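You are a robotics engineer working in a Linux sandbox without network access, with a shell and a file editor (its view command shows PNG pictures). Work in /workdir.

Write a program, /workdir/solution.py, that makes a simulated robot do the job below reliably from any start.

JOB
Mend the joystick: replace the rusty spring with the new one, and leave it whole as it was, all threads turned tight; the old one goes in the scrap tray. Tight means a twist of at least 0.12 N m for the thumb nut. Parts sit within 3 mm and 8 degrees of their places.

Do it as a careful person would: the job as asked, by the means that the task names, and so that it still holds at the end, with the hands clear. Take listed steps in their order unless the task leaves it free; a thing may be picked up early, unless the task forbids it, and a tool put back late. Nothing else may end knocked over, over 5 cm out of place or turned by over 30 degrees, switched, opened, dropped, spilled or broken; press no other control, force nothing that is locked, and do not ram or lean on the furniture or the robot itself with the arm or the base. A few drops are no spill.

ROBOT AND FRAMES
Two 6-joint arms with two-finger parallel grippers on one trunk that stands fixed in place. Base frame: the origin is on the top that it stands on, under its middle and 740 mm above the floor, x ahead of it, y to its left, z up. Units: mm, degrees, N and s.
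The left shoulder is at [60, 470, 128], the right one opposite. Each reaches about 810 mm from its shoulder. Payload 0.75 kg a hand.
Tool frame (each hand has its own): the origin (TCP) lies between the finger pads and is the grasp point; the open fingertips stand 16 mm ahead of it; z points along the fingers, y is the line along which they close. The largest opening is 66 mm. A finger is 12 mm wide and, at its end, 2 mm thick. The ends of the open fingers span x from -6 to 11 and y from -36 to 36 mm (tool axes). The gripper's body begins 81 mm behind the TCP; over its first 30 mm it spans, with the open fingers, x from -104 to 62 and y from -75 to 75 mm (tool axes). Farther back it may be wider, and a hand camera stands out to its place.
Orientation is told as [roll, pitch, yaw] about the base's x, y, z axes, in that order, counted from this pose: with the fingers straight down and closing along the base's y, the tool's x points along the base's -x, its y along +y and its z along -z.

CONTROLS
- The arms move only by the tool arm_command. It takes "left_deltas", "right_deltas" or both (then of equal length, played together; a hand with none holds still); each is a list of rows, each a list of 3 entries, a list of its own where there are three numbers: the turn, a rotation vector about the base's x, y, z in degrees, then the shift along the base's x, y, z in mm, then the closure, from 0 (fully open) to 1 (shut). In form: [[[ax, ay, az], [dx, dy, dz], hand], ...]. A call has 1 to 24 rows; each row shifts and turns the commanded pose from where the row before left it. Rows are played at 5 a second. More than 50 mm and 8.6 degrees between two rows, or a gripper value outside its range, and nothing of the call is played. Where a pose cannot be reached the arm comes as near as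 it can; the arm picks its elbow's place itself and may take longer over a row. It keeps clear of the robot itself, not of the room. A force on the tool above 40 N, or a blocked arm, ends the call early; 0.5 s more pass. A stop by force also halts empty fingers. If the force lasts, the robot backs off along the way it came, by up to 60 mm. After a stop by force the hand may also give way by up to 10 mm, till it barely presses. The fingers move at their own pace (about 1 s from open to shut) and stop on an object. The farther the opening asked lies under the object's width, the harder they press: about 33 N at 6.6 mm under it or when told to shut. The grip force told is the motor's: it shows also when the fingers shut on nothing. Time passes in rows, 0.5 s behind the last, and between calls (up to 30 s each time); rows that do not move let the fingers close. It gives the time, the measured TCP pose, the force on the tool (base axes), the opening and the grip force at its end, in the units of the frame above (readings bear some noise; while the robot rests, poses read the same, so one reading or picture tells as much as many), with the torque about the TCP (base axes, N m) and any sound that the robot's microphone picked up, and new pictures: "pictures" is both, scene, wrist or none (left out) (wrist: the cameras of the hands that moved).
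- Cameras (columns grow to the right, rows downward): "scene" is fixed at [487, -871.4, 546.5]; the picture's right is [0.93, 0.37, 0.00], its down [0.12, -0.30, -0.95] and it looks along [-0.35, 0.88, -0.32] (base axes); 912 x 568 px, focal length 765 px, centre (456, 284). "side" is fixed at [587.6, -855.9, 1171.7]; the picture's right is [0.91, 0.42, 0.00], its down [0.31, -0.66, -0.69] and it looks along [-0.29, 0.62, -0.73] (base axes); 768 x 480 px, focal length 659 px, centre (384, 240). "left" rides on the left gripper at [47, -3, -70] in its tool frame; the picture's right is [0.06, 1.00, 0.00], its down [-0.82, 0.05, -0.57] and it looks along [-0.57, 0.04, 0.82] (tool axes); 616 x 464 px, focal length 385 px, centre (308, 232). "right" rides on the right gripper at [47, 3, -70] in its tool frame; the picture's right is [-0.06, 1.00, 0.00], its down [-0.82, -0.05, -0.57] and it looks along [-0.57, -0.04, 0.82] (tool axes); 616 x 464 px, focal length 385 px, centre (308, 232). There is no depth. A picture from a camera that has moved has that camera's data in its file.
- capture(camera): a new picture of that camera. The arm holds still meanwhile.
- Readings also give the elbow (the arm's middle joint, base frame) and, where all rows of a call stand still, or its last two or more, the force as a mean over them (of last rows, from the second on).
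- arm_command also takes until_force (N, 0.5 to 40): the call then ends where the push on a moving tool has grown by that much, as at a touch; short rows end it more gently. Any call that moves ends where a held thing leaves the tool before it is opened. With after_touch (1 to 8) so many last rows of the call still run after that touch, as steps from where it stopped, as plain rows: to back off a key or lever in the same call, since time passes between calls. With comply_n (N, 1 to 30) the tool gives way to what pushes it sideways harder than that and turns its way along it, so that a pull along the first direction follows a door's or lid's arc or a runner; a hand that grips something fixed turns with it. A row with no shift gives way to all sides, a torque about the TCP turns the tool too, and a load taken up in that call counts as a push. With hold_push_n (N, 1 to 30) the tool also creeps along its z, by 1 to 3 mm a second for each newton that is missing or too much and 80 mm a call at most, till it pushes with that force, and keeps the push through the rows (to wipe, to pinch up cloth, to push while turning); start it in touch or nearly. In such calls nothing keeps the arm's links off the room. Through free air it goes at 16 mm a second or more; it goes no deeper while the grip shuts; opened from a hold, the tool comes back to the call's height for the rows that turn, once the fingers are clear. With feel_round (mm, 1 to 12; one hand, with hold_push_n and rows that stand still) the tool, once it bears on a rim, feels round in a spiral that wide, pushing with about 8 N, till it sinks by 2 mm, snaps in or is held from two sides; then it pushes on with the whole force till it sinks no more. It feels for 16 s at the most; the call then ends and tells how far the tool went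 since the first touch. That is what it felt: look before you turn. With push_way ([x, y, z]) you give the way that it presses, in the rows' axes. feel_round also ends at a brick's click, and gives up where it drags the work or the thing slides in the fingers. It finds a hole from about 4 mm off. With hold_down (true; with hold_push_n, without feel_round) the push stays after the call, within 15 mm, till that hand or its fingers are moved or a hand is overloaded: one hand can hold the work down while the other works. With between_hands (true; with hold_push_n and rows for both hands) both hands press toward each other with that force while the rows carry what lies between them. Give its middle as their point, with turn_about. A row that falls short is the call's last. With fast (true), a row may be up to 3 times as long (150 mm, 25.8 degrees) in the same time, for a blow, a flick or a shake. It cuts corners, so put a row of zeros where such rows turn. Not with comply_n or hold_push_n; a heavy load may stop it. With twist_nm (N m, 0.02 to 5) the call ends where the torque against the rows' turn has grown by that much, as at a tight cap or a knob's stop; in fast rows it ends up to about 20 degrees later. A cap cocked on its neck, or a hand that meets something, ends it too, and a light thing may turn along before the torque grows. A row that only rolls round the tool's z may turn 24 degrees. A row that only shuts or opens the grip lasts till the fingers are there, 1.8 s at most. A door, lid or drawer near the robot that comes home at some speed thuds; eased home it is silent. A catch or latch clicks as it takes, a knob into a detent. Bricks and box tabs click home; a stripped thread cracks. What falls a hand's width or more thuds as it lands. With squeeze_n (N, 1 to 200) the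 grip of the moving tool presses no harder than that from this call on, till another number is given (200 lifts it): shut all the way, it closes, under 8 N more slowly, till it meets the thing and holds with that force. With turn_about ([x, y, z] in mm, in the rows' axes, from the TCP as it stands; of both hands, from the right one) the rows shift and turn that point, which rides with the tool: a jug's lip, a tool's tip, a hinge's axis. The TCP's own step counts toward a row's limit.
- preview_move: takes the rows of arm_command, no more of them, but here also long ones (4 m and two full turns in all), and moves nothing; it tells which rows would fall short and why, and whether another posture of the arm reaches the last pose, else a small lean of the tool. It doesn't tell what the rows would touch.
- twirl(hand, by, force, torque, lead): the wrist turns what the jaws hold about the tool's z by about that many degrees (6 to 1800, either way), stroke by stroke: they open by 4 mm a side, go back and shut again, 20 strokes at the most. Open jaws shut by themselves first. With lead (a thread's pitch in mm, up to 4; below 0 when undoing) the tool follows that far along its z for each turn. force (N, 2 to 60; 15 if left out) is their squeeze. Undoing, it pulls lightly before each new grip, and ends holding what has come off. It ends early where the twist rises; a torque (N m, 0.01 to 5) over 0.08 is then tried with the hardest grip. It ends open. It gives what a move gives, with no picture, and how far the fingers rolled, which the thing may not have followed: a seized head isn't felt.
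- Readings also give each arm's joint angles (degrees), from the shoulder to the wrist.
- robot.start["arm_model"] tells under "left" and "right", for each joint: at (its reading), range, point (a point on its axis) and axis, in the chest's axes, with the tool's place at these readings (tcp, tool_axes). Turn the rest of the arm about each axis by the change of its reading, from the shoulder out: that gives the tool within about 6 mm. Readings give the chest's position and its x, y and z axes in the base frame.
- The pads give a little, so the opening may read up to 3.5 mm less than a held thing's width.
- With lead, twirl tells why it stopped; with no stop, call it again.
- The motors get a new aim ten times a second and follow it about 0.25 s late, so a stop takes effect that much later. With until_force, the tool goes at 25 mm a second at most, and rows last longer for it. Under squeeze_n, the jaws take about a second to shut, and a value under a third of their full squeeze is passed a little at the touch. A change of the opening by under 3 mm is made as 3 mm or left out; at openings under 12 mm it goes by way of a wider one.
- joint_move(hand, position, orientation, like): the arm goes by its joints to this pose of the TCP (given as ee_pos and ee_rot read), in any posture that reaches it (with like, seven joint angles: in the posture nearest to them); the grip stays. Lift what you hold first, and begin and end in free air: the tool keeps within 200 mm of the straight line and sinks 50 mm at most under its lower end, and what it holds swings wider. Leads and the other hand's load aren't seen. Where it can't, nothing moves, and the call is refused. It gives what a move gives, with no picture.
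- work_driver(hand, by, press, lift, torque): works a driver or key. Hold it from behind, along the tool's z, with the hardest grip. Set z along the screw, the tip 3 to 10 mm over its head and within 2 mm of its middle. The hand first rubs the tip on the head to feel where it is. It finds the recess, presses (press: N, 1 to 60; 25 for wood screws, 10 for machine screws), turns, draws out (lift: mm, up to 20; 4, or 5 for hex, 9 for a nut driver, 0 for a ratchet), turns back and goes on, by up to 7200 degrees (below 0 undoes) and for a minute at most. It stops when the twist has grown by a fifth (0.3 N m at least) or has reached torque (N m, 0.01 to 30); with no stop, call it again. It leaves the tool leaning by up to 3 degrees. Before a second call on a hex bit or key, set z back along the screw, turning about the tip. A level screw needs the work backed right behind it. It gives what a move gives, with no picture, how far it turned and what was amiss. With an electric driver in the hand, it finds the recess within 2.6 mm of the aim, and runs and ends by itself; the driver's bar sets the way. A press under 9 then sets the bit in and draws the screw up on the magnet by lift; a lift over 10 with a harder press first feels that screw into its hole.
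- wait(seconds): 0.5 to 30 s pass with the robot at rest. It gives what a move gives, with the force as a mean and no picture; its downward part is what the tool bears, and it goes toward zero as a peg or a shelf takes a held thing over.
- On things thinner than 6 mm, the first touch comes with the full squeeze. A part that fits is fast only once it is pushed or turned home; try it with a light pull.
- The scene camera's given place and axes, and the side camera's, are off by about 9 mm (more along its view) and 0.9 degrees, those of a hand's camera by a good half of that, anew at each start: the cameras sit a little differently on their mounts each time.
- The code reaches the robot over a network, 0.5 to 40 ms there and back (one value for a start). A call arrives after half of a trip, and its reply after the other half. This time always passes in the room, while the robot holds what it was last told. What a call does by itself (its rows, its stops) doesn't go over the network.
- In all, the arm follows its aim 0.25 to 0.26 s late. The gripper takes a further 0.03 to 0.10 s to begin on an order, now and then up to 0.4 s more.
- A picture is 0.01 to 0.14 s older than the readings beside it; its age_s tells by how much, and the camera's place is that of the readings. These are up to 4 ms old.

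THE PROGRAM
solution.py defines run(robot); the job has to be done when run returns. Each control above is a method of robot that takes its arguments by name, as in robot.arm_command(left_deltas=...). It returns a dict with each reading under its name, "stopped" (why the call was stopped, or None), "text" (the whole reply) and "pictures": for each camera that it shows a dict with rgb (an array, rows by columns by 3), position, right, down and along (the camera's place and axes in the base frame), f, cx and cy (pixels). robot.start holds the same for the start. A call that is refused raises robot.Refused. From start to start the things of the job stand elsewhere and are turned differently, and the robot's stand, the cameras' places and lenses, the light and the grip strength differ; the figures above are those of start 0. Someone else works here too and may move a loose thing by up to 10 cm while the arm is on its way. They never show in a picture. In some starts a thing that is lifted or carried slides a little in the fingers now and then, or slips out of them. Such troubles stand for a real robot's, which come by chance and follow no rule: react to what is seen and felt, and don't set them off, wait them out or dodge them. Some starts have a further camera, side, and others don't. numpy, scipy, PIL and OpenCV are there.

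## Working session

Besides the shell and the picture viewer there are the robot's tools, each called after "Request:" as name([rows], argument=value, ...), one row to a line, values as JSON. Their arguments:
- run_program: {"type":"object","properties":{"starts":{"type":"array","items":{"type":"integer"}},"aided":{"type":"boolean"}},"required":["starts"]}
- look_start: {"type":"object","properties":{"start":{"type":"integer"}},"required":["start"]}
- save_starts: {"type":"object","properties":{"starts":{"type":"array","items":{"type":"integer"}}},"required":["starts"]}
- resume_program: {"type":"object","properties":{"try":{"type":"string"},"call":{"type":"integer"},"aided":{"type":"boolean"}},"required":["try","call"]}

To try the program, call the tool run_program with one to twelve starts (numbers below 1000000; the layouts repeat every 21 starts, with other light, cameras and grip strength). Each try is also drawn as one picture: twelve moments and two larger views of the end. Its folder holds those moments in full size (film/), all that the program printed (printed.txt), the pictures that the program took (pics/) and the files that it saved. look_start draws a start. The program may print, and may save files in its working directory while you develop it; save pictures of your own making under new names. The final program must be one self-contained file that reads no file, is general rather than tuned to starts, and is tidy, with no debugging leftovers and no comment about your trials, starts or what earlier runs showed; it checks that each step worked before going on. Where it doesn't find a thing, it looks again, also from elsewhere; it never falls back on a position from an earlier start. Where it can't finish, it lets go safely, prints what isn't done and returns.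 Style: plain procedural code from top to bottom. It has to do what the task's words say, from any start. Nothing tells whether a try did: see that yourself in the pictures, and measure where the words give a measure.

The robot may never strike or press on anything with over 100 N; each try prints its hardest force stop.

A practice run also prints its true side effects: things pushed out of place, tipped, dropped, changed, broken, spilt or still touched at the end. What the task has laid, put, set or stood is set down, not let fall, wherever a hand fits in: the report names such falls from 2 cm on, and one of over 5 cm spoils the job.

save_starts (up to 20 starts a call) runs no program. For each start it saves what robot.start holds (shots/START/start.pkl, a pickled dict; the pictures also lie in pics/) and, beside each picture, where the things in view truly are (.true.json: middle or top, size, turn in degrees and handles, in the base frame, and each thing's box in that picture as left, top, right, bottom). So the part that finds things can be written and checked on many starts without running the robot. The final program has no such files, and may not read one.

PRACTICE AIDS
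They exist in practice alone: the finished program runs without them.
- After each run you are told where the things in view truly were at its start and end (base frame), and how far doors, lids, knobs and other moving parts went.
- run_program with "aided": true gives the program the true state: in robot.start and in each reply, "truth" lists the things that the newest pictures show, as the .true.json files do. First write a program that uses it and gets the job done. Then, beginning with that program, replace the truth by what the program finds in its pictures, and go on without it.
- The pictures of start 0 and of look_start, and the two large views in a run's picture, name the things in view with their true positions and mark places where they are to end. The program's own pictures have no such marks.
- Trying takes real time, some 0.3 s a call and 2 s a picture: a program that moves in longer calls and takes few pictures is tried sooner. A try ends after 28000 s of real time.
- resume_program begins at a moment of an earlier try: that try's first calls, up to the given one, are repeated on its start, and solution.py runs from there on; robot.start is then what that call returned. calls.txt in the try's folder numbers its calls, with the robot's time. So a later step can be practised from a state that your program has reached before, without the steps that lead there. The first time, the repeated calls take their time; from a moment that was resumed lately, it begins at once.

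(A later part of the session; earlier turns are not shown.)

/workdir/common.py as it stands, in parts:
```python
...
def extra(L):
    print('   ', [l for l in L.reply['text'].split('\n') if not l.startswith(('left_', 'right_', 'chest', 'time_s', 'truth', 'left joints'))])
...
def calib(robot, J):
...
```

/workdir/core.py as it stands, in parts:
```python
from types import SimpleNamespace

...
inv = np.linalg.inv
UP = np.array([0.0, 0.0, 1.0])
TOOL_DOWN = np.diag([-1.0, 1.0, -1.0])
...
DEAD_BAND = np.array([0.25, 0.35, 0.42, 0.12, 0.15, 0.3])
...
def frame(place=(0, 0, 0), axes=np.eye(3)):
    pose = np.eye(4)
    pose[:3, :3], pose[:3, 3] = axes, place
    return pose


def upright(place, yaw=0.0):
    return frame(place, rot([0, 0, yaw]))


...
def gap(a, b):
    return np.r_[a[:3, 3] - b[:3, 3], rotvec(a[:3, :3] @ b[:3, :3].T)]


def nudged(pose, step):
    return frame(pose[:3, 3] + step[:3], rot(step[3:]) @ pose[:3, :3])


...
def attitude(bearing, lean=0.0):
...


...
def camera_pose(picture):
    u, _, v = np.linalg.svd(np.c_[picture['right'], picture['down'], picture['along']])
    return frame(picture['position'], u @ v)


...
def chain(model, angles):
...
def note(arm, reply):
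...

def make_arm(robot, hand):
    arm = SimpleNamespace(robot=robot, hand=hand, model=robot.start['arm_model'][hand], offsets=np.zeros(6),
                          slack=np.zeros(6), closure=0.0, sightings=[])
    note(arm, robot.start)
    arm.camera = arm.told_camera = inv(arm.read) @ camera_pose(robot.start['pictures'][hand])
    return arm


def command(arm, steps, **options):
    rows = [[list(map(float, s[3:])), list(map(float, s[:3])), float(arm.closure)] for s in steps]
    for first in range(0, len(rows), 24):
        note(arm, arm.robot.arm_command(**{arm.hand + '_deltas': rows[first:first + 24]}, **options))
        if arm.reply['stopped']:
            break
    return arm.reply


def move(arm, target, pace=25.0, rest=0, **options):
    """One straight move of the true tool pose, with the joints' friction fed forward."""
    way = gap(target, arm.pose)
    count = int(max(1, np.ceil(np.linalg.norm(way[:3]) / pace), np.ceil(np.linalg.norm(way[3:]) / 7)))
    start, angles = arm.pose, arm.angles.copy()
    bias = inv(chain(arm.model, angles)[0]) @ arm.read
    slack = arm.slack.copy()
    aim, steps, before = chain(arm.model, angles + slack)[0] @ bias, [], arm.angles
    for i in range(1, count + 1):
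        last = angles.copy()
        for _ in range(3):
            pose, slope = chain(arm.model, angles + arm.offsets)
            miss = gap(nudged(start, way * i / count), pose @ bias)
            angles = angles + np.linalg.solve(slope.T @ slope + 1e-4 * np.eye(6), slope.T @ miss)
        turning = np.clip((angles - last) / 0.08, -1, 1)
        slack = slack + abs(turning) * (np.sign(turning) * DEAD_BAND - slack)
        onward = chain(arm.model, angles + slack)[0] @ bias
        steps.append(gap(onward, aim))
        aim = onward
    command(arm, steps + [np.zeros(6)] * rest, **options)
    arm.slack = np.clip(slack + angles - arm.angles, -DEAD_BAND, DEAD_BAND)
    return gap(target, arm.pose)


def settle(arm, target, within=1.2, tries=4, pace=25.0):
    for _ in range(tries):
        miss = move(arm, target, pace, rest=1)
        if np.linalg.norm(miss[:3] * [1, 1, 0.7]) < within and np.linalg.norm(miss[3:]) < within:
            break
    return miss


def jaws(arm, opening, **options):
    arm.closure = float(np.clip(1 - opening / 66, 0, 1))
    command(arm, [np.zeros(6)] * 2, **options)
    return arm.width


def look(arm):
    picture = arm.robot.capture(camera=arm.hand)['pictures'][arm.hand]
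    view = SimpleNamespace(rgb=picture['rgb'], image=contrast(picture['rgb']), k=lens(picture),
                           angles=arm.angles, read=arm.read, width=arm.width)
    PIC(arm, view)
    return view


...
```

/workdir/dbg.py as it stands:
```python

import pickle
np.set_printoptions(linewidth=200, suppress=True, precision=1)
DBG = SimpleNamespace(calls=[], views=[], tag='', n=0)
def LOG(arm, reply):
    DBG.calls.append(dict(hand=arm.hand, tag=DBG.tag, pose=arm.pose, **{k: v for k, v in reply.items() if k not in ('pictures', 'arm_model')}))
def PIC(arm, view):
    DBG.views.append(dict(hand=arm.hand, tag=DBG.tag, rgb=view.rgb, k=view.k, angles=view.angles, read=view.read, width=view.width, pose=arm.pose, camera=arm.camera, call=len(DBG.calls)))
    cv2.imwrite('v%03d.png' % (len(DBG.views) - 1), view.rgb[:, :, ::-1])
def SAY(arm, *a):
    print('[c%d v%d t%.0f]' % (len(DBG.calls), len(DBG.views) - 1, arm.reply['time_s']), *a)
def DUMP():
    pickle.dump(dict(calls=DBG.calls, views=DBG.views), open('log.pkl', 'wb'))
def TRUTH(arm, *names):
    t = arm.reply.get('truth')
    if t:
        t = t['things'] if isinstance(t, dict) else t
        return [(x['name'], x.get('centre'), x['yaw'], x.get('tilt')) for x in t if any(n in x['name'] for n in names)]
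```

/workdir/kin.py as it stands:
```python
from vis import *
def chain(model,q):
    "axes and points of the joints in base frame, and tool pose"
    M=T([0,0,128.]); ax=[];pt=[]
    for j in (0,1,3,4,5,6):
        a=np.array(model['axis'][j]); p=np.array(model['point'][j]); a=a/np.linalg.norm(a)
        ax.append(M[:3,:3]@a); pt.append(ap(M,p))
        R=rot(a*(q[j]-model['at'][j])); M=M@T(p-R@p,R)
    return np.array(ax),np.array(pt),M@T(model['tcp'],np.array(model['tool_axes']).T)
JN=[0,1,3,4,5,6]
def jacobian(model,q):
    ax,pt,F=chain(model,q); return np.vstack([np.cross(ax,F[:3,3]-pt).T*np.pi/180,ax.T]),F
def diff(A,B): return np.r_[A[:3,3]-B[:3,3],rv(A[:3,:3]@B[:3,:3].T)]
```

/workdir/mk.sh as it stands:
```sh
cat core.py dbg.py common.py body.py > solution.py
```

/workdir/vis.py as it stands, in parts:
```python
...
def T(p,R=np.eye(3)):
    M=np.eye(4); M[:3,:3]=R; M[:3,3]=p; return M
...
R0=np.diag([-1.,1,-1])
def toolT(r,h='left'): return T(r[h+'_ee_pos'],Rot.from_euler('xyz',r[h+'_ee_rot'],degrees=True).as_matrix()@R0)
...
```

View /workdir/tmp/a.png

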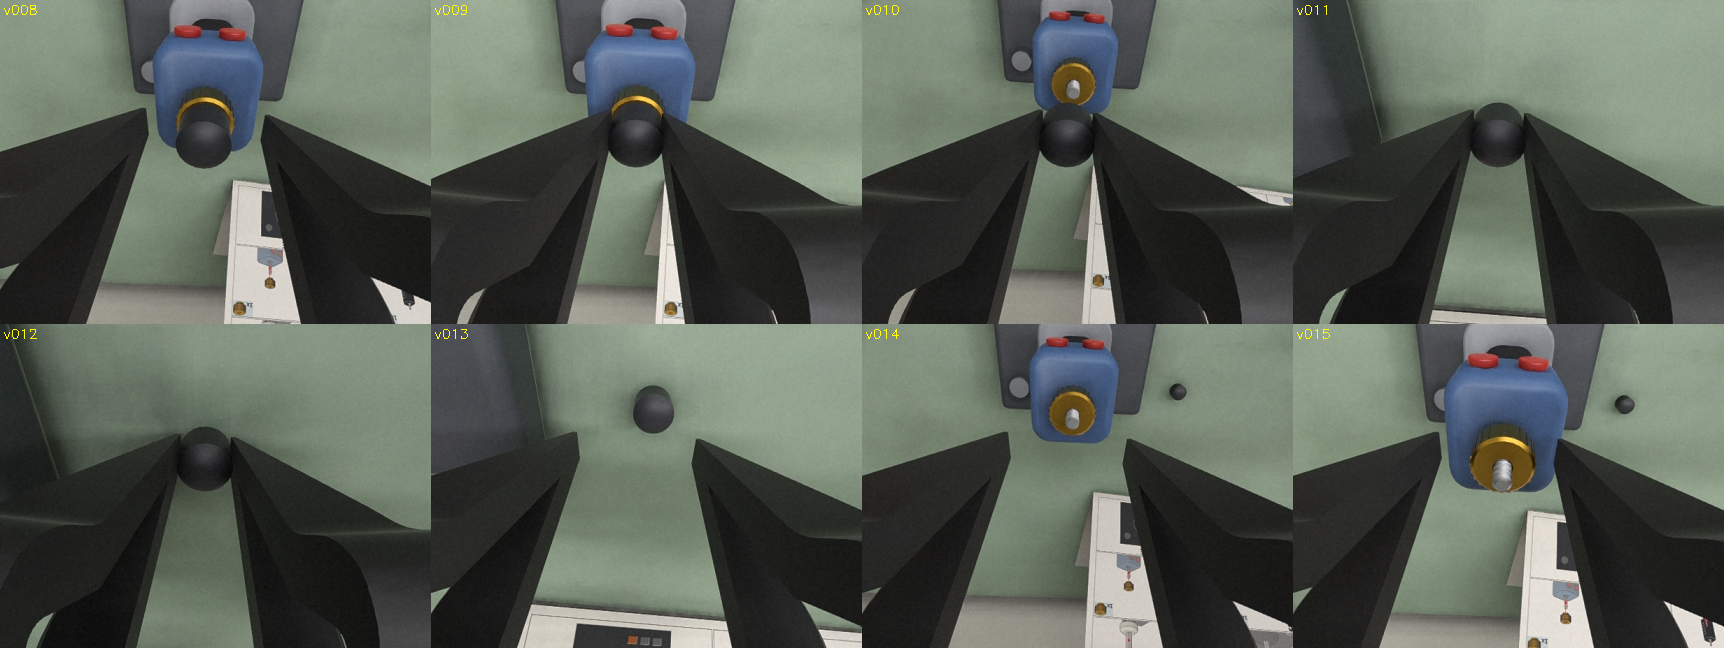

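```bash
cd /workdir; cat > t2.py <<'EOF'
from kin import *
np.set_printoptions(linewidth=200,suppress=True,precision=2)
for run,s in (('004_start12',12),):
    model=pickle.load(open(f'shots/{s}/start.pkl','rb'))['arm_model']['left']
    log=pickle.load(open(f'runs/{run}/log.pkl','rb'))
    st=pickle.load(open(f'shots/{s}/start.pkl','rb')); qp=np.array(st['left_joint angles']); E=toolT(st)[:3,:3].T@R0
    print(run, st['left_ee_pos'], st['left_ee_rot'])
    for r in log[:17]:
        q=np.array(r['left_joint angles']); J,F=jacobian(model,q)
        e=np.linalg.solve(J,diff(T(r['cmd'][0]+[0,0,5],r['cmd'][1]@E),toolT(r)))
        print('dir',np.sign((q-qp)[JN]).astype(int),'cmd-q',e); qp=q
EOF
python3 t2.py; python3 - <<'EOF'
s=open('/workdir/core.py').read()
a=s.index('def make_arm'); b=s.index('def settle')
s=s[:a]+'''def make_arm(robot, hand):
    arm = SimpleNamespace(robot=robot, hand=hand, model=robot.start['arm_model'][hand], offsets=np.zeros(6),
                          slack=np.zeros(6), closure=0.0, sightings=[])
    note(arm, robot.start)
    arm.aim = frame(arm.read[:3, 3] + 5 * UP, TOOL_DOWN)
    arm.camera = arm.told_camera = inv(arm.read) @ camera_pose(robot.start['pictures'][hand])
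    return arm


def command(arm, steps, **options):
    """Play shift-and-turn steps and keep track of the commanded pose, which no reading tells."""
    for first in range(0, len(steps), 24):
        batch = steps[first:first + 24]
        rows = [[list(map(float, s[3:])), list(map(float, s[:3])), float(arm.closure)] for s in batch]
        lead = gap(arm.aim, arm.read)
        stopped = note(arm, arm.robot.arm_command(**{arm.hand + '_deltas': rows}, **options))['stopped']
        row = re.search(r'row (\\d+)', stopped or '')
        for step in batch[:int(row.group(1))] if row else batch:
            arm.aim = nudged(arm.aim, step)
        if stopped and 'measured' in stopped:
            arm.aim = arm.read.copy()
        elif stopped and row:
            step = batch[min(int(row.group(1)), len(batch)) - 1]
            arm.aim = nudged(arm.aim, -step * (gap(arm.aim, arm.read) @ step) / (step @ step + 1e-9))
        if stopped:
            break
    return arm.reply


def solve(arm, angles, target, bias):
    for _ in range(3):
        pose, slope = chain(arm.model, angles)
        angles = angles + np.linalg.solve(slope.T @ slope + 1e-4 * np.eye(6), slope.T @ gap(target, pose @ bias))
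    return angles


def move(arm, target, pace=25.0, rest=0, **options):
    """One straight move of the true tool pose, with the joints' friction fed forward."""
    way = gap(target, arm.pose)
    count = int(max(1, np.ceil(np.linalg.norm(way[:3]) / pace), np.ceil(np.linalg.norm(way[3:]) / 7)))
    start, angles, slack, aim, steps = arm.pose, arm.angles, arm.slack, arm.aim, []
    bias = inv(chain(arm.model, angles)[0]) @ arm.read
    sag = solve(arm, angles, aim, bias) - angles - slack
    for i in range(1, count + 1):
        last, angles = angles, solve(arm, angles + arm.offsets, nudged(start, way * i / count), bias) - arm.offsets
        turning = np.clip((angles - last) / 0.08, -1, 1)
        slack = slack + abs(turning) * (np.sign(turning) * DEAD_BAND - slack)
        onward = chain(arm.model, angles + sag + slack)[0] @ bias
        steps.append(gap(onward, aim))
        aim = onward
    command(arm, steps + [np.zeros(6)] * rest, **options)
    lead = solve(arm, arm.angles, arm.aim, inv(chain(arm.model, arm.angles)[0]) @ arm.read) - arm.angles
    arm.slack = np.clip(lead - sag, -DEAD_BAND, DEAD_BAND)
    return gap(target, arm.pose)


def roll(arm, degrees, rise=0.0, pace=23.0, **options):
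    """Turn the wrist alone, anticlockwise as seen from behind the hand."""
    count = int(np.ceil(abs(degrees) / pace))
    back = -arm.aim[:3, 2]
    return command(arm, [np.r_[back * rise, back * degrees] / count] * count, fast=True, **options)


'''+s[b:]
s=s.replace("from types import","import re\nfrom types import",1)
open('/workdir/core.py','w').write(s)
EOF
cat > body.py <<'EOF'
def main(robot):
    L, job, at = calib(robot, upright([150, 100, 0], -90))
    def down(p, b=0, lean=0, n=5):
        move(L, frame(p, attitude(b, lean)), pace=4, until_force=n); st(L, 'down')
    move(L, at([0, 0, 300], 0)); jaws(L, 40)
    settle(L, at([0, 0, 280], 0))
    settle(L, at([0, 0, 257], 0), pace=8)
    jaws(L, 0); st(L, 'cap')
    move(L, at([0, 0, 295], 0), pace=3, rest=1); st(L, 'pull'); extra(L)
    job.parts.remove('cap')
    move(L, frame([200, 230, 295], attitude(0))); move(L, frame([200, 230, 40], attitude(0)), rest=2)
    down([200, 230, 10]); jaws(L, 40); move(L, frame([200, 230, 60], attitude(0)), rest=2)
    move(L, frame([200, 230, 295], attitude(0)))
    settle(L, at([0, 0, 290], 0))
    roll(L, -235); st(L, 'rolled'); print(L.angles, gap(L.pose, at([0, 0, 290], -235)))
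    z = 242
    for k in range(8):
        print(settle(L, at([0, 0, z], -235), pace=8))
        jaws(L, 0); st(L, 'grip')
        for i in range(4 if k == 0 else 1):
            roll(L, 80 if k == 0 else 320); st(L, 'turn'); extra(L)
        jaws(L, 32)
        command(L, [np.zeros(6)], pictures='scene'); print(TRUTH(L, 'nut', 'base', 'head'))
        look(L)
        roll(L, -320)
EOF
sh mk.sh
```

```text
004_start12 [250.1, 336.5, 364.9] [0.6, 0.8, 0.0]
dir [ 1  1 -1  1 -1 -1] cmd-q [ 0.51  0.05 -1.98 -0.02  0.48 -0.48]
dir [ 1  1 -1 -1  1  1] cmd-q [ 0.47 -0.23 -1.63 -0.23  0.26  0.48]
dir [ 1  1 -1 -1  1  1] cmd-q [ 0.26 -0.34 -1.1  -0.16  0.37  0.3 ]
dir [-1 -1  1  1 -1 -1] cmd-q [-0.23 -0.45 -0.68  0.18 -0.05  0.04]
dir [-1 -1  1  1 -1 -1] cmd-q [-0.07 -0.03 -1.2  -0.58 -0.14  0.74]
dir [-1  1  1  1 -1 -1] cmd-q [ 0.34  0.61 -0.83  0.16 -0.75  0.46]
dir [-1  1  1  1  1 -1] cmd-q [-0.37  0.27 -0.63 -0.02  0.03  0.38]
dir [-1 -1  1  1  1 -1] cmd-q [-0.44 -0.82 -0.36 -0.14  0.01  0.6 ]
dir [-1 -1  1 -1  1  1] cmd-q [-0.19 -0.86 -0.47 -0.55  0.11  1.48]
dir [ 1  1 -1 -1 -1  1] cmd-q [ 0.   -0.3  -1.63 -1.25  0.46  1.71]
dir [ 1 -1 -1 -1  1  1] cmd-q [ 0.15  0.42 -1.92 -0.33  0.62  0.53]
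dir [ 1  1 -1 -1  1  1] cmd-q [ 0.73  0.4  -2.01 -0.8   0.87  0.8 ]
dir [ 1  1 -1 -1  1 -1] cmd-q [ 0.16  0.25 -2.02 -0.26  0.54 -0.54]
dir [-1  1  1  1  1 -1] cmd-q [-0.18 -0.05 -0.63  0.87  0.3   0.08]
dir [-1  1  1  1 -1 -1] cmd-q [-0.18 -0.1  -0.36  0.7   0.11 -0.24]
dir [ 0  1  1 -1 -1 -1] cmd-q [-0.16 -0.48 -0.12  0.05 -0.09  0.02]
dir [-1  1  1 -1 -1 -1] cmd-q [-0.13 -0.34 -0.54  0.14  0.11  0.17]
```

Request:
run_program(starts=[1], aided=true)

```text
start 1: the program ran to its end; ended at 168 s after 113 calls; force stops 0; side effects: none; picture: runs/008_start1/film.png
truly, at the start (base frame, mm): new spring middle [22.0, 248.0, 15.0], turned -38.0 degrees; spring cup middle [150.0, 100.0, 88.0], turned -90.0 degrees; spacer collar middle [150.0, 100.0, 104.0], turned -90.0 degrees; hand rest middle [150.0, 100.0, 120.0], turned -90.0 degrees; rubber grip middle [150.0, 100.0, 158.0], turned -90.0 degrees; stick head middle [148.0, 100.0, 204.0], turned -90.0 degrees; thumb nut middle [150.0, 100.0, 229.0], turned -90.0 degrees; end cap middle [150.0, 100.0, 246.0], turned -90.0 degrees; rusty spring middle [150.0, 100.0, 65.0], turned -90.0 degrees; scrap top [80.0, -200.0, 4.0], turned -90.0 degrees; pliers middle [453.0, -443.0, 8.0], turned -75.0 degrees; joystick leaflet middle [484.0, 341.0, 133.0], turned -96.0 degrees; torch middle [600.0, -400.0, 22.0], turned -100.0 degrees; joystick base middle [150.0, 100.0, 123.0], turned -90.0 degrees
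truly, at the end (base frame, mm): new spring middle [22.0, 248.0, 15.0], turned -38.0 degrees; spring cup middle [150.0, 102.0, 88.0], turned -90.0 degrees; spacer collar middle [150.0, 102.0, 104.0], turned -90.0 degrees; hand rest middle [150.0, 102.0, 120.0], turned -90.0 degrees; rubber grip middle [150.0, 102.0, 158.0], turned -90.0 degrees; stick head middle [148.0, 102.0, 204.0], turned -90.0 degrees; thumb nut middle [150.0, 101.0, 235.0], turned -29.0 degrees; end cap middle [204.0, 229.0, 8.0], turned -91.0 degrees; rusty spring middle [150.0, 102.0, 65.0], turned -90.0 degrees; scrap top [80.0, -200.0, 4.0], turned -90.0 degrees; joystick base middle [150.0, 102.0, 123.0], turned -90.0 degrees; pliers middle [453.0, -443.0, 8.0], turned -75.0 degrees; scrap tray middle [80.0, -200.0, 13.0], turned -90.0 degrees; torch middle [600.0, -400.0, 22.0], turned -100.0 degrees; joystick leaflet middle [484.0, 341.0, 133.0], turned -96.0 degrees
0.09, 0.11] w 19.7 
[c42 v7 t79] turn p [145.5 101.2 242.3] F [-2.   3.8 -0.8] T [-0.24, -0.23, -0.08] w 19.7 
    []
[('stick head', [148.0, 101.0, 204.0], -90.0, 0), ('thumb nut', [150.0, 101.0, 230.0], 178.0, 0), ('joystick base', [150.0, 101.0, 123.0], -90.0, 0)]
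[-0.7  0.1  0.9  0.1 -0.1 -0.2]
[c50 v8 t90] grip p [146.8 100.6 241.1] F [ 1.9 -8.2  2.3] T [0.0, -0.07, 0.12] w 19.5 
[c51 v8 t93] turn p [145.8 100.7 241.9] F [-1.5  0.3 -0.7] T [-0.17, -0.23, -0.09] w 19.3 
    []
[('stick head', [148.0, 102.0, 204.0], -90.0, 0), ('thumb nut', [150.0, 101.0, 231.0], 134.0, 0), ('joystick base', [150.0, 101.0, 123.0], -90.0, 0)]
[ 0.1 -0.1  0.2  0.  -0.  -0.1]
[c59 v9 t104] grip p [146.3 100.9 242.2] F [  2.5 -10.5   5.2] T [0.18, 0.0, -0.11] w 19.5 
[c60 v9 t107] turn p [145.5 101.5 243.1] F [-1.5  0.5 -1.5] T [-0.18, -0.13, -0.11] w 19.5 
    []
[('stick head', [148.0, 102.0, 204.0], -90.0, 0), ('thumb nut', [150.0, 101.0, 232.0], 103.0, 0), ('joystick base', [150.0, 101.0, 123.0], -90.0, 0)]
[-0.5 -0.7  0.6 -0.1 -0.3 -0.2]
[c68 v10 t118] grip p [146.2 101.1 241.6] F [  3.  -11.2   3.8] T [0.06, -0.01, -0.07] w 19.5 
[c69 v10 t121] turn p [145.5 101.4 242.4] F [-1.6  0.7 -0.1] T [-0.26, -0.06, -0.11] w 19.5 
    []
[('stick head', [148.0, 102.0, 204.0], -90.0, 0), ('thumb nut', [150.0, 101.0, 233.0], 71.0, 0), ('joystick base', [150.0, 101.0, 123.0], -90.0, 0)]
[-0.5  0.1  0.2 -0.  -0.2 -0.2]
[c77 v11 t131] grip p [147.  100.2 241.8] F [ 2.3 -9.5  3.1] T [-0.04, 0.11, -0.05] w 19.5 
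[c78 v11 t135] turn p [145.3 100.7 242.4] F [-1.1 -0.4 -0.4] T [-0.1, -0.23, -0.09] w 19.5 
    []
[('stick head', [148.0, 102.0, 204.0], -90.0, 0), ('thumb nut', [150.0, 102.0, 234.0], 37.0, 0), ('joystick base', [150.0, 102.0, 123.0], -90.0, 0)]
[ 0.3  0.5  0.9 -0.1 -0.  -0.2]
[c86 v12 t145] grip p [146.6 100.6 241.4] F [ 2.5 -9.3  4.4] T [0.09, -0.02, -0.09] w 19.7 
[c87 v12 t149] turn p [145.4 101.2 244. ] F [-1.3  2.7 -7.3] T [-0.29, -0.02, -0.05] w 19.7 
    []
[('stick head', [148.0, 102.0, 204.0], -90.0, 0), ('thumb nut', [150.0, 101.0, 235.0], 5.0, 0), ('joystick base', [150.0, 102.0, 123.0], -90.0, 0)]
[-0.5 -0.4  0.9 -0.2  0.3 -0.1]
[c95 v13 t160] grip p [146.7 100.9 241.1] F [ 1.5 -8.9  3.6] T [0.09, 0.06, -0.09] w 19.7 
[c96 v13 t163] turn p [145.6 101.2 242.6] F [-0.1  1.9 -0.8] T [0.04, 0.07, -0.07] w 19.7 
    []
[('stick head', [148.0, 102.0, 204.0], -90.0, 0), ('thumb nut', [150.0, 101.0, 235.0], -29.0, 0), ('joystick base', [150.0, 102.0, 123.0], -90.0, 0)]
```

```bash
cd /workdir && ls && cat core.py
```

```text
body.py
common.py
core.py
dbg.py
dev.py
fing.py
kin.py
mk.sh
mont.py
pics
runs
shape.py
shots
solution.py
start0
t1.py
t2.py
t3.py
t4.py
tmp
vis.py
import re
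from types import SimpleNamespace

import cv2
import numpy as np
from scipy.optimize import least_squares
from scipy.spatial.transform import Rotation

inv = np.linalg.inv
UP = np.array([0.0, 0.0, 1.0])
TOOL_DOWN = np.diag([-1.0, 1.0, -1.0])
JOINTS = [0, 1, 3, 4, 5, 6]
DEAD_BAND = np.array([0.25, 0.35, 0.42, 0.12, 0.15, 0.3])


# ---------------------------------------------------------------- geometry

def rot(vector):
    return Rotation.from_rotvec(vector, degrees=True).as_matrix()


def rotvec(matrix):
    return Rotation.from_matrix(matrix).as_rotvec(degrees=True)


def frame(place=(0, 0, 0), axes=np.eye(3)):
    pose = np.eye(4)
    pose[:3, :3], pose[:3, 3] = axes, place
    return pose


def upright(place, yaw=0.0):
    return frame(place, rot([0, 0, yaw]))


def carry(pose, points):
    return np.asarray(points) @ pose[:3, :3].T + pose[:3, 3]


def gap(a, b):
    return np.r_[a[:3, 3] - b[:3, 3], rotvec(a[:3, :3] @ b[:3, :3].T)]


def nudged(pose, step):
    return frame(pose[:3, 3] + step[:3], rot(step[3:]) @ pose[:3, :3])


def raised(pose, height):
    return frame(height * UP) @ pose


def attitude(bearing, lean=0.0):
    """Tool axes of a hand that leans back toward bearing by lean, its camera on the upper side."""
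    return rot([0, 0, bearing]) @ rot([0, lean, 0]) @ TOOL_DOWN


# ---------------------------------------------------------------- shapes

def slab(a, b, corner, z0, z1, top=0.0, bottom=0.0, at=(0, 0)):
    arc = np.linspace(0, np.pi / 2, 7)
    levels = [(z1 - top * (1 - np.sin(u)), top * (1 - np.cos(u))) for u in arc[::2]]
    levels += [(z0 + bottom * (1 - np.sin(u)), bottom * (1 - np.cos(u))) for u in arc[::2]]
    points = []
    for z, inset in levels:
        r = max(corner - inset, 0)
        for k, (sx, sy) in enumerate([(1, 1), (-1, 1), (-1, -1), (1, -1)]):
            points.append(np.c_[at[0] + sx * (a / 2 - inset - r) + r * np.cos(arc + k * np.pi / 2),
                                at[1] + sy * (b / 2 - inset - r) + r * np.sin(arc + k * np.pi / 2),
                                np.full(len(arc), z)])
    return np.vstack(points)


def lathe(profile, at=(0, 0)):
    t = np.linspace(0, 2 * np.pi, 48, endpoint=False)
    return np.vstack([np.c_[at[0] + r * np.cos(t), at[1] + r * np.sin(t), np.full(len(t), z)] for r, z in profile])


def fingers(width):
    tip = [(x, y, 17.0) for x in (-2.6, 7.4) for y in (0, 1.6)]
    root = [(x, y, -34.0) for x in (-19.4, 18.5) for y in (4.3, 22.4)]
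    one = np.array(tip + root) + [0, width / 2, 0]
    return [one * [1, -1, 1], one]


BASE = [slab(170, 150, 7.5, 0, 34.3, 7, 5.5), lathe([(36, 34), (25, 44), (15, 50)]),
        lathe([(12, 42), (12, 42.2)], (60, 50))] + \
       [slab(15.2, 11.3, 1, 37.8, 38.3, at=(x, -56.8)) for x in (-16, -38, -60)]
STACK = {
    'spring': (50, [lathe([(15, 0), (15, 30)])]),
    'cup': (80, [lathe([(19.5, 0), (19.5, 7), (13, 16)])]),
    'collar': (96, [lathe([(14, 0), (14, 16)])]),
    'rest': (112, [slab(56.4, 68.4, 14.3, 0, 16, 4, 1)]),
    'grip': (128, [slab(32, 40, 10, 0, 60)]),
    'head': (188, [slab(44.1, 48.1, 10.3, 0, 32, 4.2, 3)]),
    'nut': (221, [lathe([(10.5, 5), (10.5, 15.6)])]),
    'cap': (238, [lathe([(9, 0), (9, 13.4), (6.4, 16)])]),
}


# ---------------------------------------------------------------- outlines in pictures

def lens(picture):
    return np.array([picture['f'], picture['cx'] - 0.5, picture['cy'] - 0.5])


def camera_pose(picture):
    u, _, v = np.linalg.svd(np.c_[picture['right'], picture['down'], picture['along']])
    return frame(picture['position'], u @ v)


def project(k, points):
    return points[..., :2] / points[..., 2:] * k[0] + k[1:]


def contrast(rgb):
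    image = np.sqrt(cv2.GaussianBlur(rgb.astype(np.float32), (0, 0), 0.7) + 8) * 16
    grey = image.mean(2, keepdims=True)
    return grey + 2 * (image - grey)


def outline(k, cloud, step):
    cloud = cloud[cloud[:, 2] > 8]
    if len(cloud) < 4:
        return None
    flat = project(k, cloud)
    hull = cv2.convexHull(flat.astype(np.float32), returnPoints=False)[:, 0]
    hull = np.r_[hull, hull[0]]
    side = np.diff(flat[hull], axis=0)
    length = np.hypot(*side.T) + 1e-9
    run = np.r_[0, np.cumsum(length)]
    at = np.arange(step / 2, run[-1], step)
    i = np.searchsorted(run, at) - 1
    part = ((at - run[i]) / length[i])[:, None]
    pixels = flat[hull[i]] + part * side[i]
    nearness = (1 - part) / cloud[hull[i], 2:] + part / cloud[hull[i + 1], 2:]
    points = np.c_[(pixels - k[1:]) / k[0], np.ones(len(at))] / nearness
    return points, pixels, np.c_[side[i, 1], -side[i, 0]] / length[i, None], flat[hull]


def paint(mask, polygon, margin):
    polygon = np.clip(polygon, -8000, 8000).round().astype(np.int32)
    cv2.fillConvexPoly(mask, polygon, 1)
    if margin:
        cv2.polylines(mask, [polygon], True, 1, 2 * margin)


def shade(view, clouds, margin=4, mask=None):
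    mask = np.zeros(view.image.shape[:2], np.uint8) if mask is None else mask.copy()
    for cloud in clouds:
        shape = outline(view.k, cloud, 1e6)
        if shape:
            paint(mask, shape[3], margin)
    return mask


def contours(view, clouds, hidden, step=4):
    hidden = hidden.copy()
    rows, columns = hidden.shape
    found = [(np.zeros((0, 3)), np.zeros((0, 2)), np.zeros((0, 2)), np.zeros(0, int))]
    for index in reversed(range(len(clouds))):
        shape = outline(view.k, clouds[index], step)
        if shape is None:
            continue
        points, pixels, normals, polygon = shape
        seen = (pixels > 4).all(1) & (pixels < [columns - 5, rows - 5]).all(1)
        at = pixels[seen].round().astype(int)
        seen[seen] = hidden[at[:, 1], at[:, 0]] == 0
        found.append((points[seen], pixels[seen], normals[seen], np.full(seen.sum(), index)))
        paint(hidden, polygon, 3)
    return [np.concatenate(x) for x in zip(*found)]


def sample(image, pixels):
    pixels = pixels.astype(np.float32)
    return cv2.remap(image, pixels[..., 0], pixels[..., 1], cv2.INTER_LINEAR, borderMode=cv2.BORDER_REPLICATE)


def edges(image, pixels, normals, reach):
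    t = np.arange(-reach - 1, reach + 1.01, 0.5)
    along = np.c_[-normals[:, 1], normals[:, 0]]
    line = pixels[:, None] + t[None, :, None] * normals[:, None]
    profile = sum(sample(image, line + s * along[:, None]) for s in (-1.5, 0, 1.5)) / 3
    slope, t = np.linalg.norm(profile[:, 4:] - profile[:, :-4], axis=2) / 2, t[2:-2]
    peak = np.zeros_like(slope)
    middle = slope[:, 1:-1]
    peak[:, 1:-1] = middle * (middle >= slope[:, 2:]) * (middle > slope[:, :-2])
    j = np.clip((np.sqrt(peak) * np.exp(-0.5 * (t / reach) ** 2)).argmax(1), 1, len(t) - 2)
    i = np.arange(len(j))
    a, b, c = slope[i, j - 1], slope[i, j], slope[i, j + 1]
    return t[j] + 0.25 * np.clip((a - c) / np.minimum(a - 2 * b + c, -1e-6), -1, 1), peak[i, j]


def best_shift(image, pixels, normals, reach):
    gx, gy = (cv2.Sobel(image, cv2.CV_32F, *order) / 8 for order in ((1, 0), (0, 1)))
    size = 2 * reach + 1
    votes = np.zeros((size, size))
    sector = np.round(np.arctan2(normals[:, 1], normals[:, 0]) / np.pi * 8) % 8
    for s in np.unique(sector):
        c, n = np.cos(s * np.pi / 8), np.sin(s * np.pi / 8)
        edge = np.linalg.norm(gx * c + gy * n, axis=2) - 0.5 * np.linalg.norm(gy * c - gx * n, axis=2)
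        edge = cv2.dilate(np.clip(edge, 0, 10).astype(np.float32), np.ones((5, 5)))
        edge = np.pad(cv2.GaussianBlur(edge, (0, 0), 2), reach)
        for x, y in pixels[sector == s].round().astype(int):
            votes += edge[y:y + size, x:x + size]
    return np.array(np.unravel_index(votes.argmax(), votes.shape))[::-1] - reach


def track(view, shape, pose, hidden, spread, reaches=(10, 7, 5, 3, 2, 2), prior=None, keep=None):
    """Fit the outline of shape, posed in the camera's frame, to the picture's edges.

    spread: how far (mm, degrees, along and about the shape's own axes) it may lie from prior.
    """
    prior = pose if prior is None else prior
    stiffness = np.diag(1 / np.asarray(spread, float) ** 2)
    quality, knowledge = 0.0, stiffness
    for reach in reaches:
        points, pixels, normals, _ = contours(view, [carry(pose, c) for c in shape], hidden)
        own = carry(inv(pose), points)
        if keep:
            points, pixels, normals, own = (x[keep(own)] for x in (points, pixels, normals, own))
        if len(points) < 8:
            return pose, 0.0, stiffness
        offset, strength = edges(view.image, pixels, normals, reach)
        pull = np.c_[normals, -(normals * points[:, :2]).sum(1) / points[:, 2]] * view.k[0] / points[:, 2:]
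        pull = pull @ pose[:3, :3]
        slope = np.c_[pull, np.radians(np.cross(own, pull))]
        astray = gap(inv(prior) @ pose, np.eye(4))
        step = np.zeros(6)
        for _ in range(5):
            miss = offset - slope @ step
            weight = np.clip(strength / 8, 0, 1) ** 2 / (1 + (4 * miss / reach) ** 2) ** 2
            knowledge = slope.T @ (slope * weight[:, None]) * 2 / reach + stiffness
            step = np.linalg.solve(knowledge, slope.T @ (weight * offset) * 2 / reach - stiffness @ astray)
        pose = pose @ frame(step[:3], rot(step[3:]))
        quality = np.mean((abs(miss) < 1) & (strength > 3))
    return pose, quality, knowledge


def slide_onto(view, shape, pose, hidden, reach, swing=True, keep=None):
    points, pixels, normals, _ = contours(view, [carry(pose, c) for c in shape], hidden)
    if keep:
        good = keep(carry(inv(pose), points))
        points, pixels, normals = points[good], pixels[good], normals[good]
    if len(points) < 8:
        return pose
    du, dv = best_shift(view.image, pixels, normals, reach) / view.k[0]
    return frame(np.array([du, dv, 0]) * np.median(points[:, 2])) @ pose


# ---------------------------------------------------------------- the arms

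def chain(model, angles):
    pose, axes, points = frame([0, 0, 128]), [], []
    for j, angle in zip(JOINTS, angles):
        axis, point = np.array(model['axis'][j]), np.array(model['point'][j])
        axis /= np.linalg.norm(axis)
        axes.append(pose[:3, :3] @ axis)
        points.append(carry(pose, point))
        turn = rot(axis * (angle - model['at'][j]))
        pose = pose @ frame(point - turn @ point, turn)
    u, _, v = np.linalg.svd(np.array(model['tool_axes']).T)
    pose = pose @ frame(model['tcp'], u @ v)
    return pose, np.vstack([np.radians(np.cross(axes, pose[:3, 3] - points)).T, np.array(axes).T])


def note(arm, reply):
    arm.reply = reply
    arm.angles = np.array(reply[arm.hand + '_joint angles'])[JOINTS]
    turn = Rotation.from_euler('xyz', reply[arm.hand + '_ee_rot'], degrees=True).as_matrix()
    arm.read = frame(reply[arm.hand + '_ee_pos'], turn @ TOOL_DOWN)
    arm.width = reply[arm.hand + '_gripper_width']
    arm.force = np.array(reply[arm.hand + '_ft_force'])
    arm.pose = true_pose(arm, arm.angles, arm.read, arm.offsets)
    LOG(arm, reply)
    return reply


def true_pose(arm, angles, read, offsets):
    return chain(arm.model, angles + offsets)[0] @ inv(chain(arm.model, angles)[0]) @ read


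def make_arm(robot, hand):
    arm = SimpleNamespace(robot=robot, hand=hand, model=robot.start['arm_model'][hand], offsets=np.zeros(6),
                          slack=np.zeros(6), closure=0.0, sightings=[])
    note(arm, robot.start)
    arm.aim = frame(arm.read[:3, 3] + 5 * UP, TOOL_DOWN)
    arm.camera = arm.told_camera = inv(arm.read) @ camera_pose(robot.start['pictures'][hand])
    return arm


def command(arm, steps, **options):
    """Play shift-and-turn steps and keep track of the commanded pose, which no reading tells."""
    for first in range(0, len(steps), 24):
        batch = steps[first:first + 24]
        rows = [[list(map(float, s[3:])), list(map(float, s[:3])), float(arm.closure)] for s in batch]
        lead = gap(arm.aim, arm.read)
        stopped = note(arm, arm.robot.arm_command(**{arm.hand + '_deltas': rows}, **options))['stopped']
        row = re.search(r'row (\d+)', stopped or '')
        for step in batch[:int(row.group(1))] if row else batch:
            arm.aim = nudged(arm.aim, step)
        if stopped and 'measured' in stopped:
            arm.aim = arm.read.copy()
        elif stopped and row:
            step = batch[min(int(row.group(1)), len(batch)) - 1]
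            arm.aim = nudged(arm.aim, -step * (gap(arm.aim, arm.read) @ step) / (step @ step + 1e-9))
        if stopped:
            break
    return arm.reply


def solve(arm, angles, target, bias):
    for _ in range(3):
        pose, slope = chain(arm.model, angles)
        angles = angles + np.linalg.solve(slope.T @ slope + 1e-4 * np.eye(6), slope.T @ gap(target, pose @ bias))
    return angles


def move(arm, target, pace=25.0, rest=0, **options):
    """One straight move of the true tool pose, with the joints' friction fed forward."""
    way = gap(target, arm.pose)
    count = int(max(1, np.ceil(np.linalg.norm(way[:3]) / pace), np.ceil(np.linalg.norm(way[3:]) / 7)))
    start, angles, slack, aim, steps = arm.pose, arm.angles, arm.slack, arm.aim, []
    bias = inv(chain(arm.model, angles)[0]) @ arm.read
    sag = solve(arm, angles, aim, bias) - angles - slack
    for i in range(1, count + 1):
        last, angles = angles, solve(arm, angles + arm.offsets, nudged(start, way * i / count), bias) - arm.offsets
        turning = np.clip((angles - last) / 0.08, -1, 1)
        slack = slack + abs(turning) * (np.sign(turning) * DEAD_BAND - slack)
        onward = chain(arm.model, angles + sag + slack)[0] @ bias
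        steps.append(gap(onward, aim))
        aim = onward
    command(arm, steps + [np.zeros(6)] * rest, **options)
    lead = solve(arm, arm.angles, arm.aim, inv(chain(arm.model, arm.angles)[0]) @ arm.read) - arm.angles
    arm.slack = np.clip(lead - sag, -DEAD_BAND, DEAD_BAND)
    return gap(target, arm.pose)


def roll(arm, degrees, rise=0.0, pace=23.0, **options):
    """Turn the wrist alone, anticlockwise as seen from behind the hand."""
    count = int(np.ceil(abs(degrees) / pace))
    back = -arm.aim[:3, 2]
    return command(arm, [np.r_[back * rise, back * degrees] / count] * count, fast=True, **options)


def settle(arm, target, within=1.2, tries=4, pace=25.0):
    for _ in range(tries):
        miss = move(arm, target, pace, rest=1)
        if np.linalg.norm(miss[:3] * [1, 1, 0.7]) < within and np.linalg.norm(miss[3:]) < within:
            break
    return miss


def jaws(arm, opening, **options):
    arm.closure = float(np.clip(1 - opening / 66, 0, 1))
    command(arm, [np.zeros(6)] * 2, **options)
    return arm.width


def look(arm):
    picture = arm.robot.capture(camera=arm.hand)['pictures'][arm.hand]
    view = SimpleNamespace(rgb=picture['rgb'], image=contrast(picture['rgb']), k=lens(picture),
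                           angles=arm.angles, read=arm.read, width=arm.width)
    PIC(arm, view)
    return view


def finger_shade(arm, view):
    clouds = [np.vstack([f, f[4:] * [1.2, 1, 1] + [0, 0, -12]]) for f in fingers(view.width)]
    return shade(view, [carry(inv(arm.camera), c) for c in clouds], 6)


def find_camera(arm, view):
    tool, nothing = inv(arm.camera), np.zeros(view.image.shape[:2], np.uint8)
    near_tip = lambda own: own[:, 2] > -20
    shape = fingers(view.width)
    guess = slide_onto(view, shape, tool, nothing, 60, keep=near_tip)
    tool, quality, _ = track(view, shape, guess, nothing, [8, 8, 8, 0.1, 0.1, 0.2],
                             (24, 20, 14, 10, 7, 5, 3, 2, 2), tool, near_tip)
    arm.camera = arm.finger_camera = inv(tool)
    return quality


def joystick_shape(parts):
    return BASE + [c + STACK[name][0] * UP for name in parts for c in STACK[name][1]]


def sight_joystick(job, arm, view, reach=0):
    shape, hidden = joystick_shape(job.parts), finger_shade(arm, view)
    pose = inv(arm.pose @ arm.camera) @ job.joystick
    if reach:
        pose = slide_onto(view, shape, pose, hidden, reach)
    pose, quality, knowledge = track(view, shape, pose, hidden, [30, 30, 30, 4, 4, 4],
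                                     (14, 10, 7, 5, 3, 2, 2) if reach else (7, 5, 3, 2, 2))
    return pose, quality, knowledge


def calibrate(job, arm):
    start = job.joystick
    lift = frame([0, 0, 200])

    def misses(x):
        camera = nudged(arm.finger_camera, x[9:])
        joystick = nudged(start, np.r_[x[6:8], 0, 0, 0, x[8]])
        out = [x[:6] / 1.5, x[6:9] / 50, gap(frame() @ camera @ inv(arm.finger_camera), np.eye(4)) / [1, 1, 1, .4, .4, .6]]
        for view, seen in arm.sightings:
            pose = true_pose(arm, view.angles, view.read, x[:6]) @ camera @ seen
            out.append(gap(pose @ lift, joystick @ lift) / [0.7, 0.7, 0.7, 0.25, 0.25, 0.25])
        return np.concatenate(out)

    fit = least_squares(misses, np.r_[arm.offsets, np.zeros(9)], loss='soft_l1', diff_step=None, max_nfev=12)
    x = fit.x
    arm.offsets, arm.camera = x[:6], nudged(arm.finger_camera, x[9:])
    job.joystick = nudged(start, np.r_[x[6:8], 0, 0, 0, x[8]])
    arm.pose = true_pose(arm, arm.angles, arm.read, arm.offsets)
    return fit.fun
```

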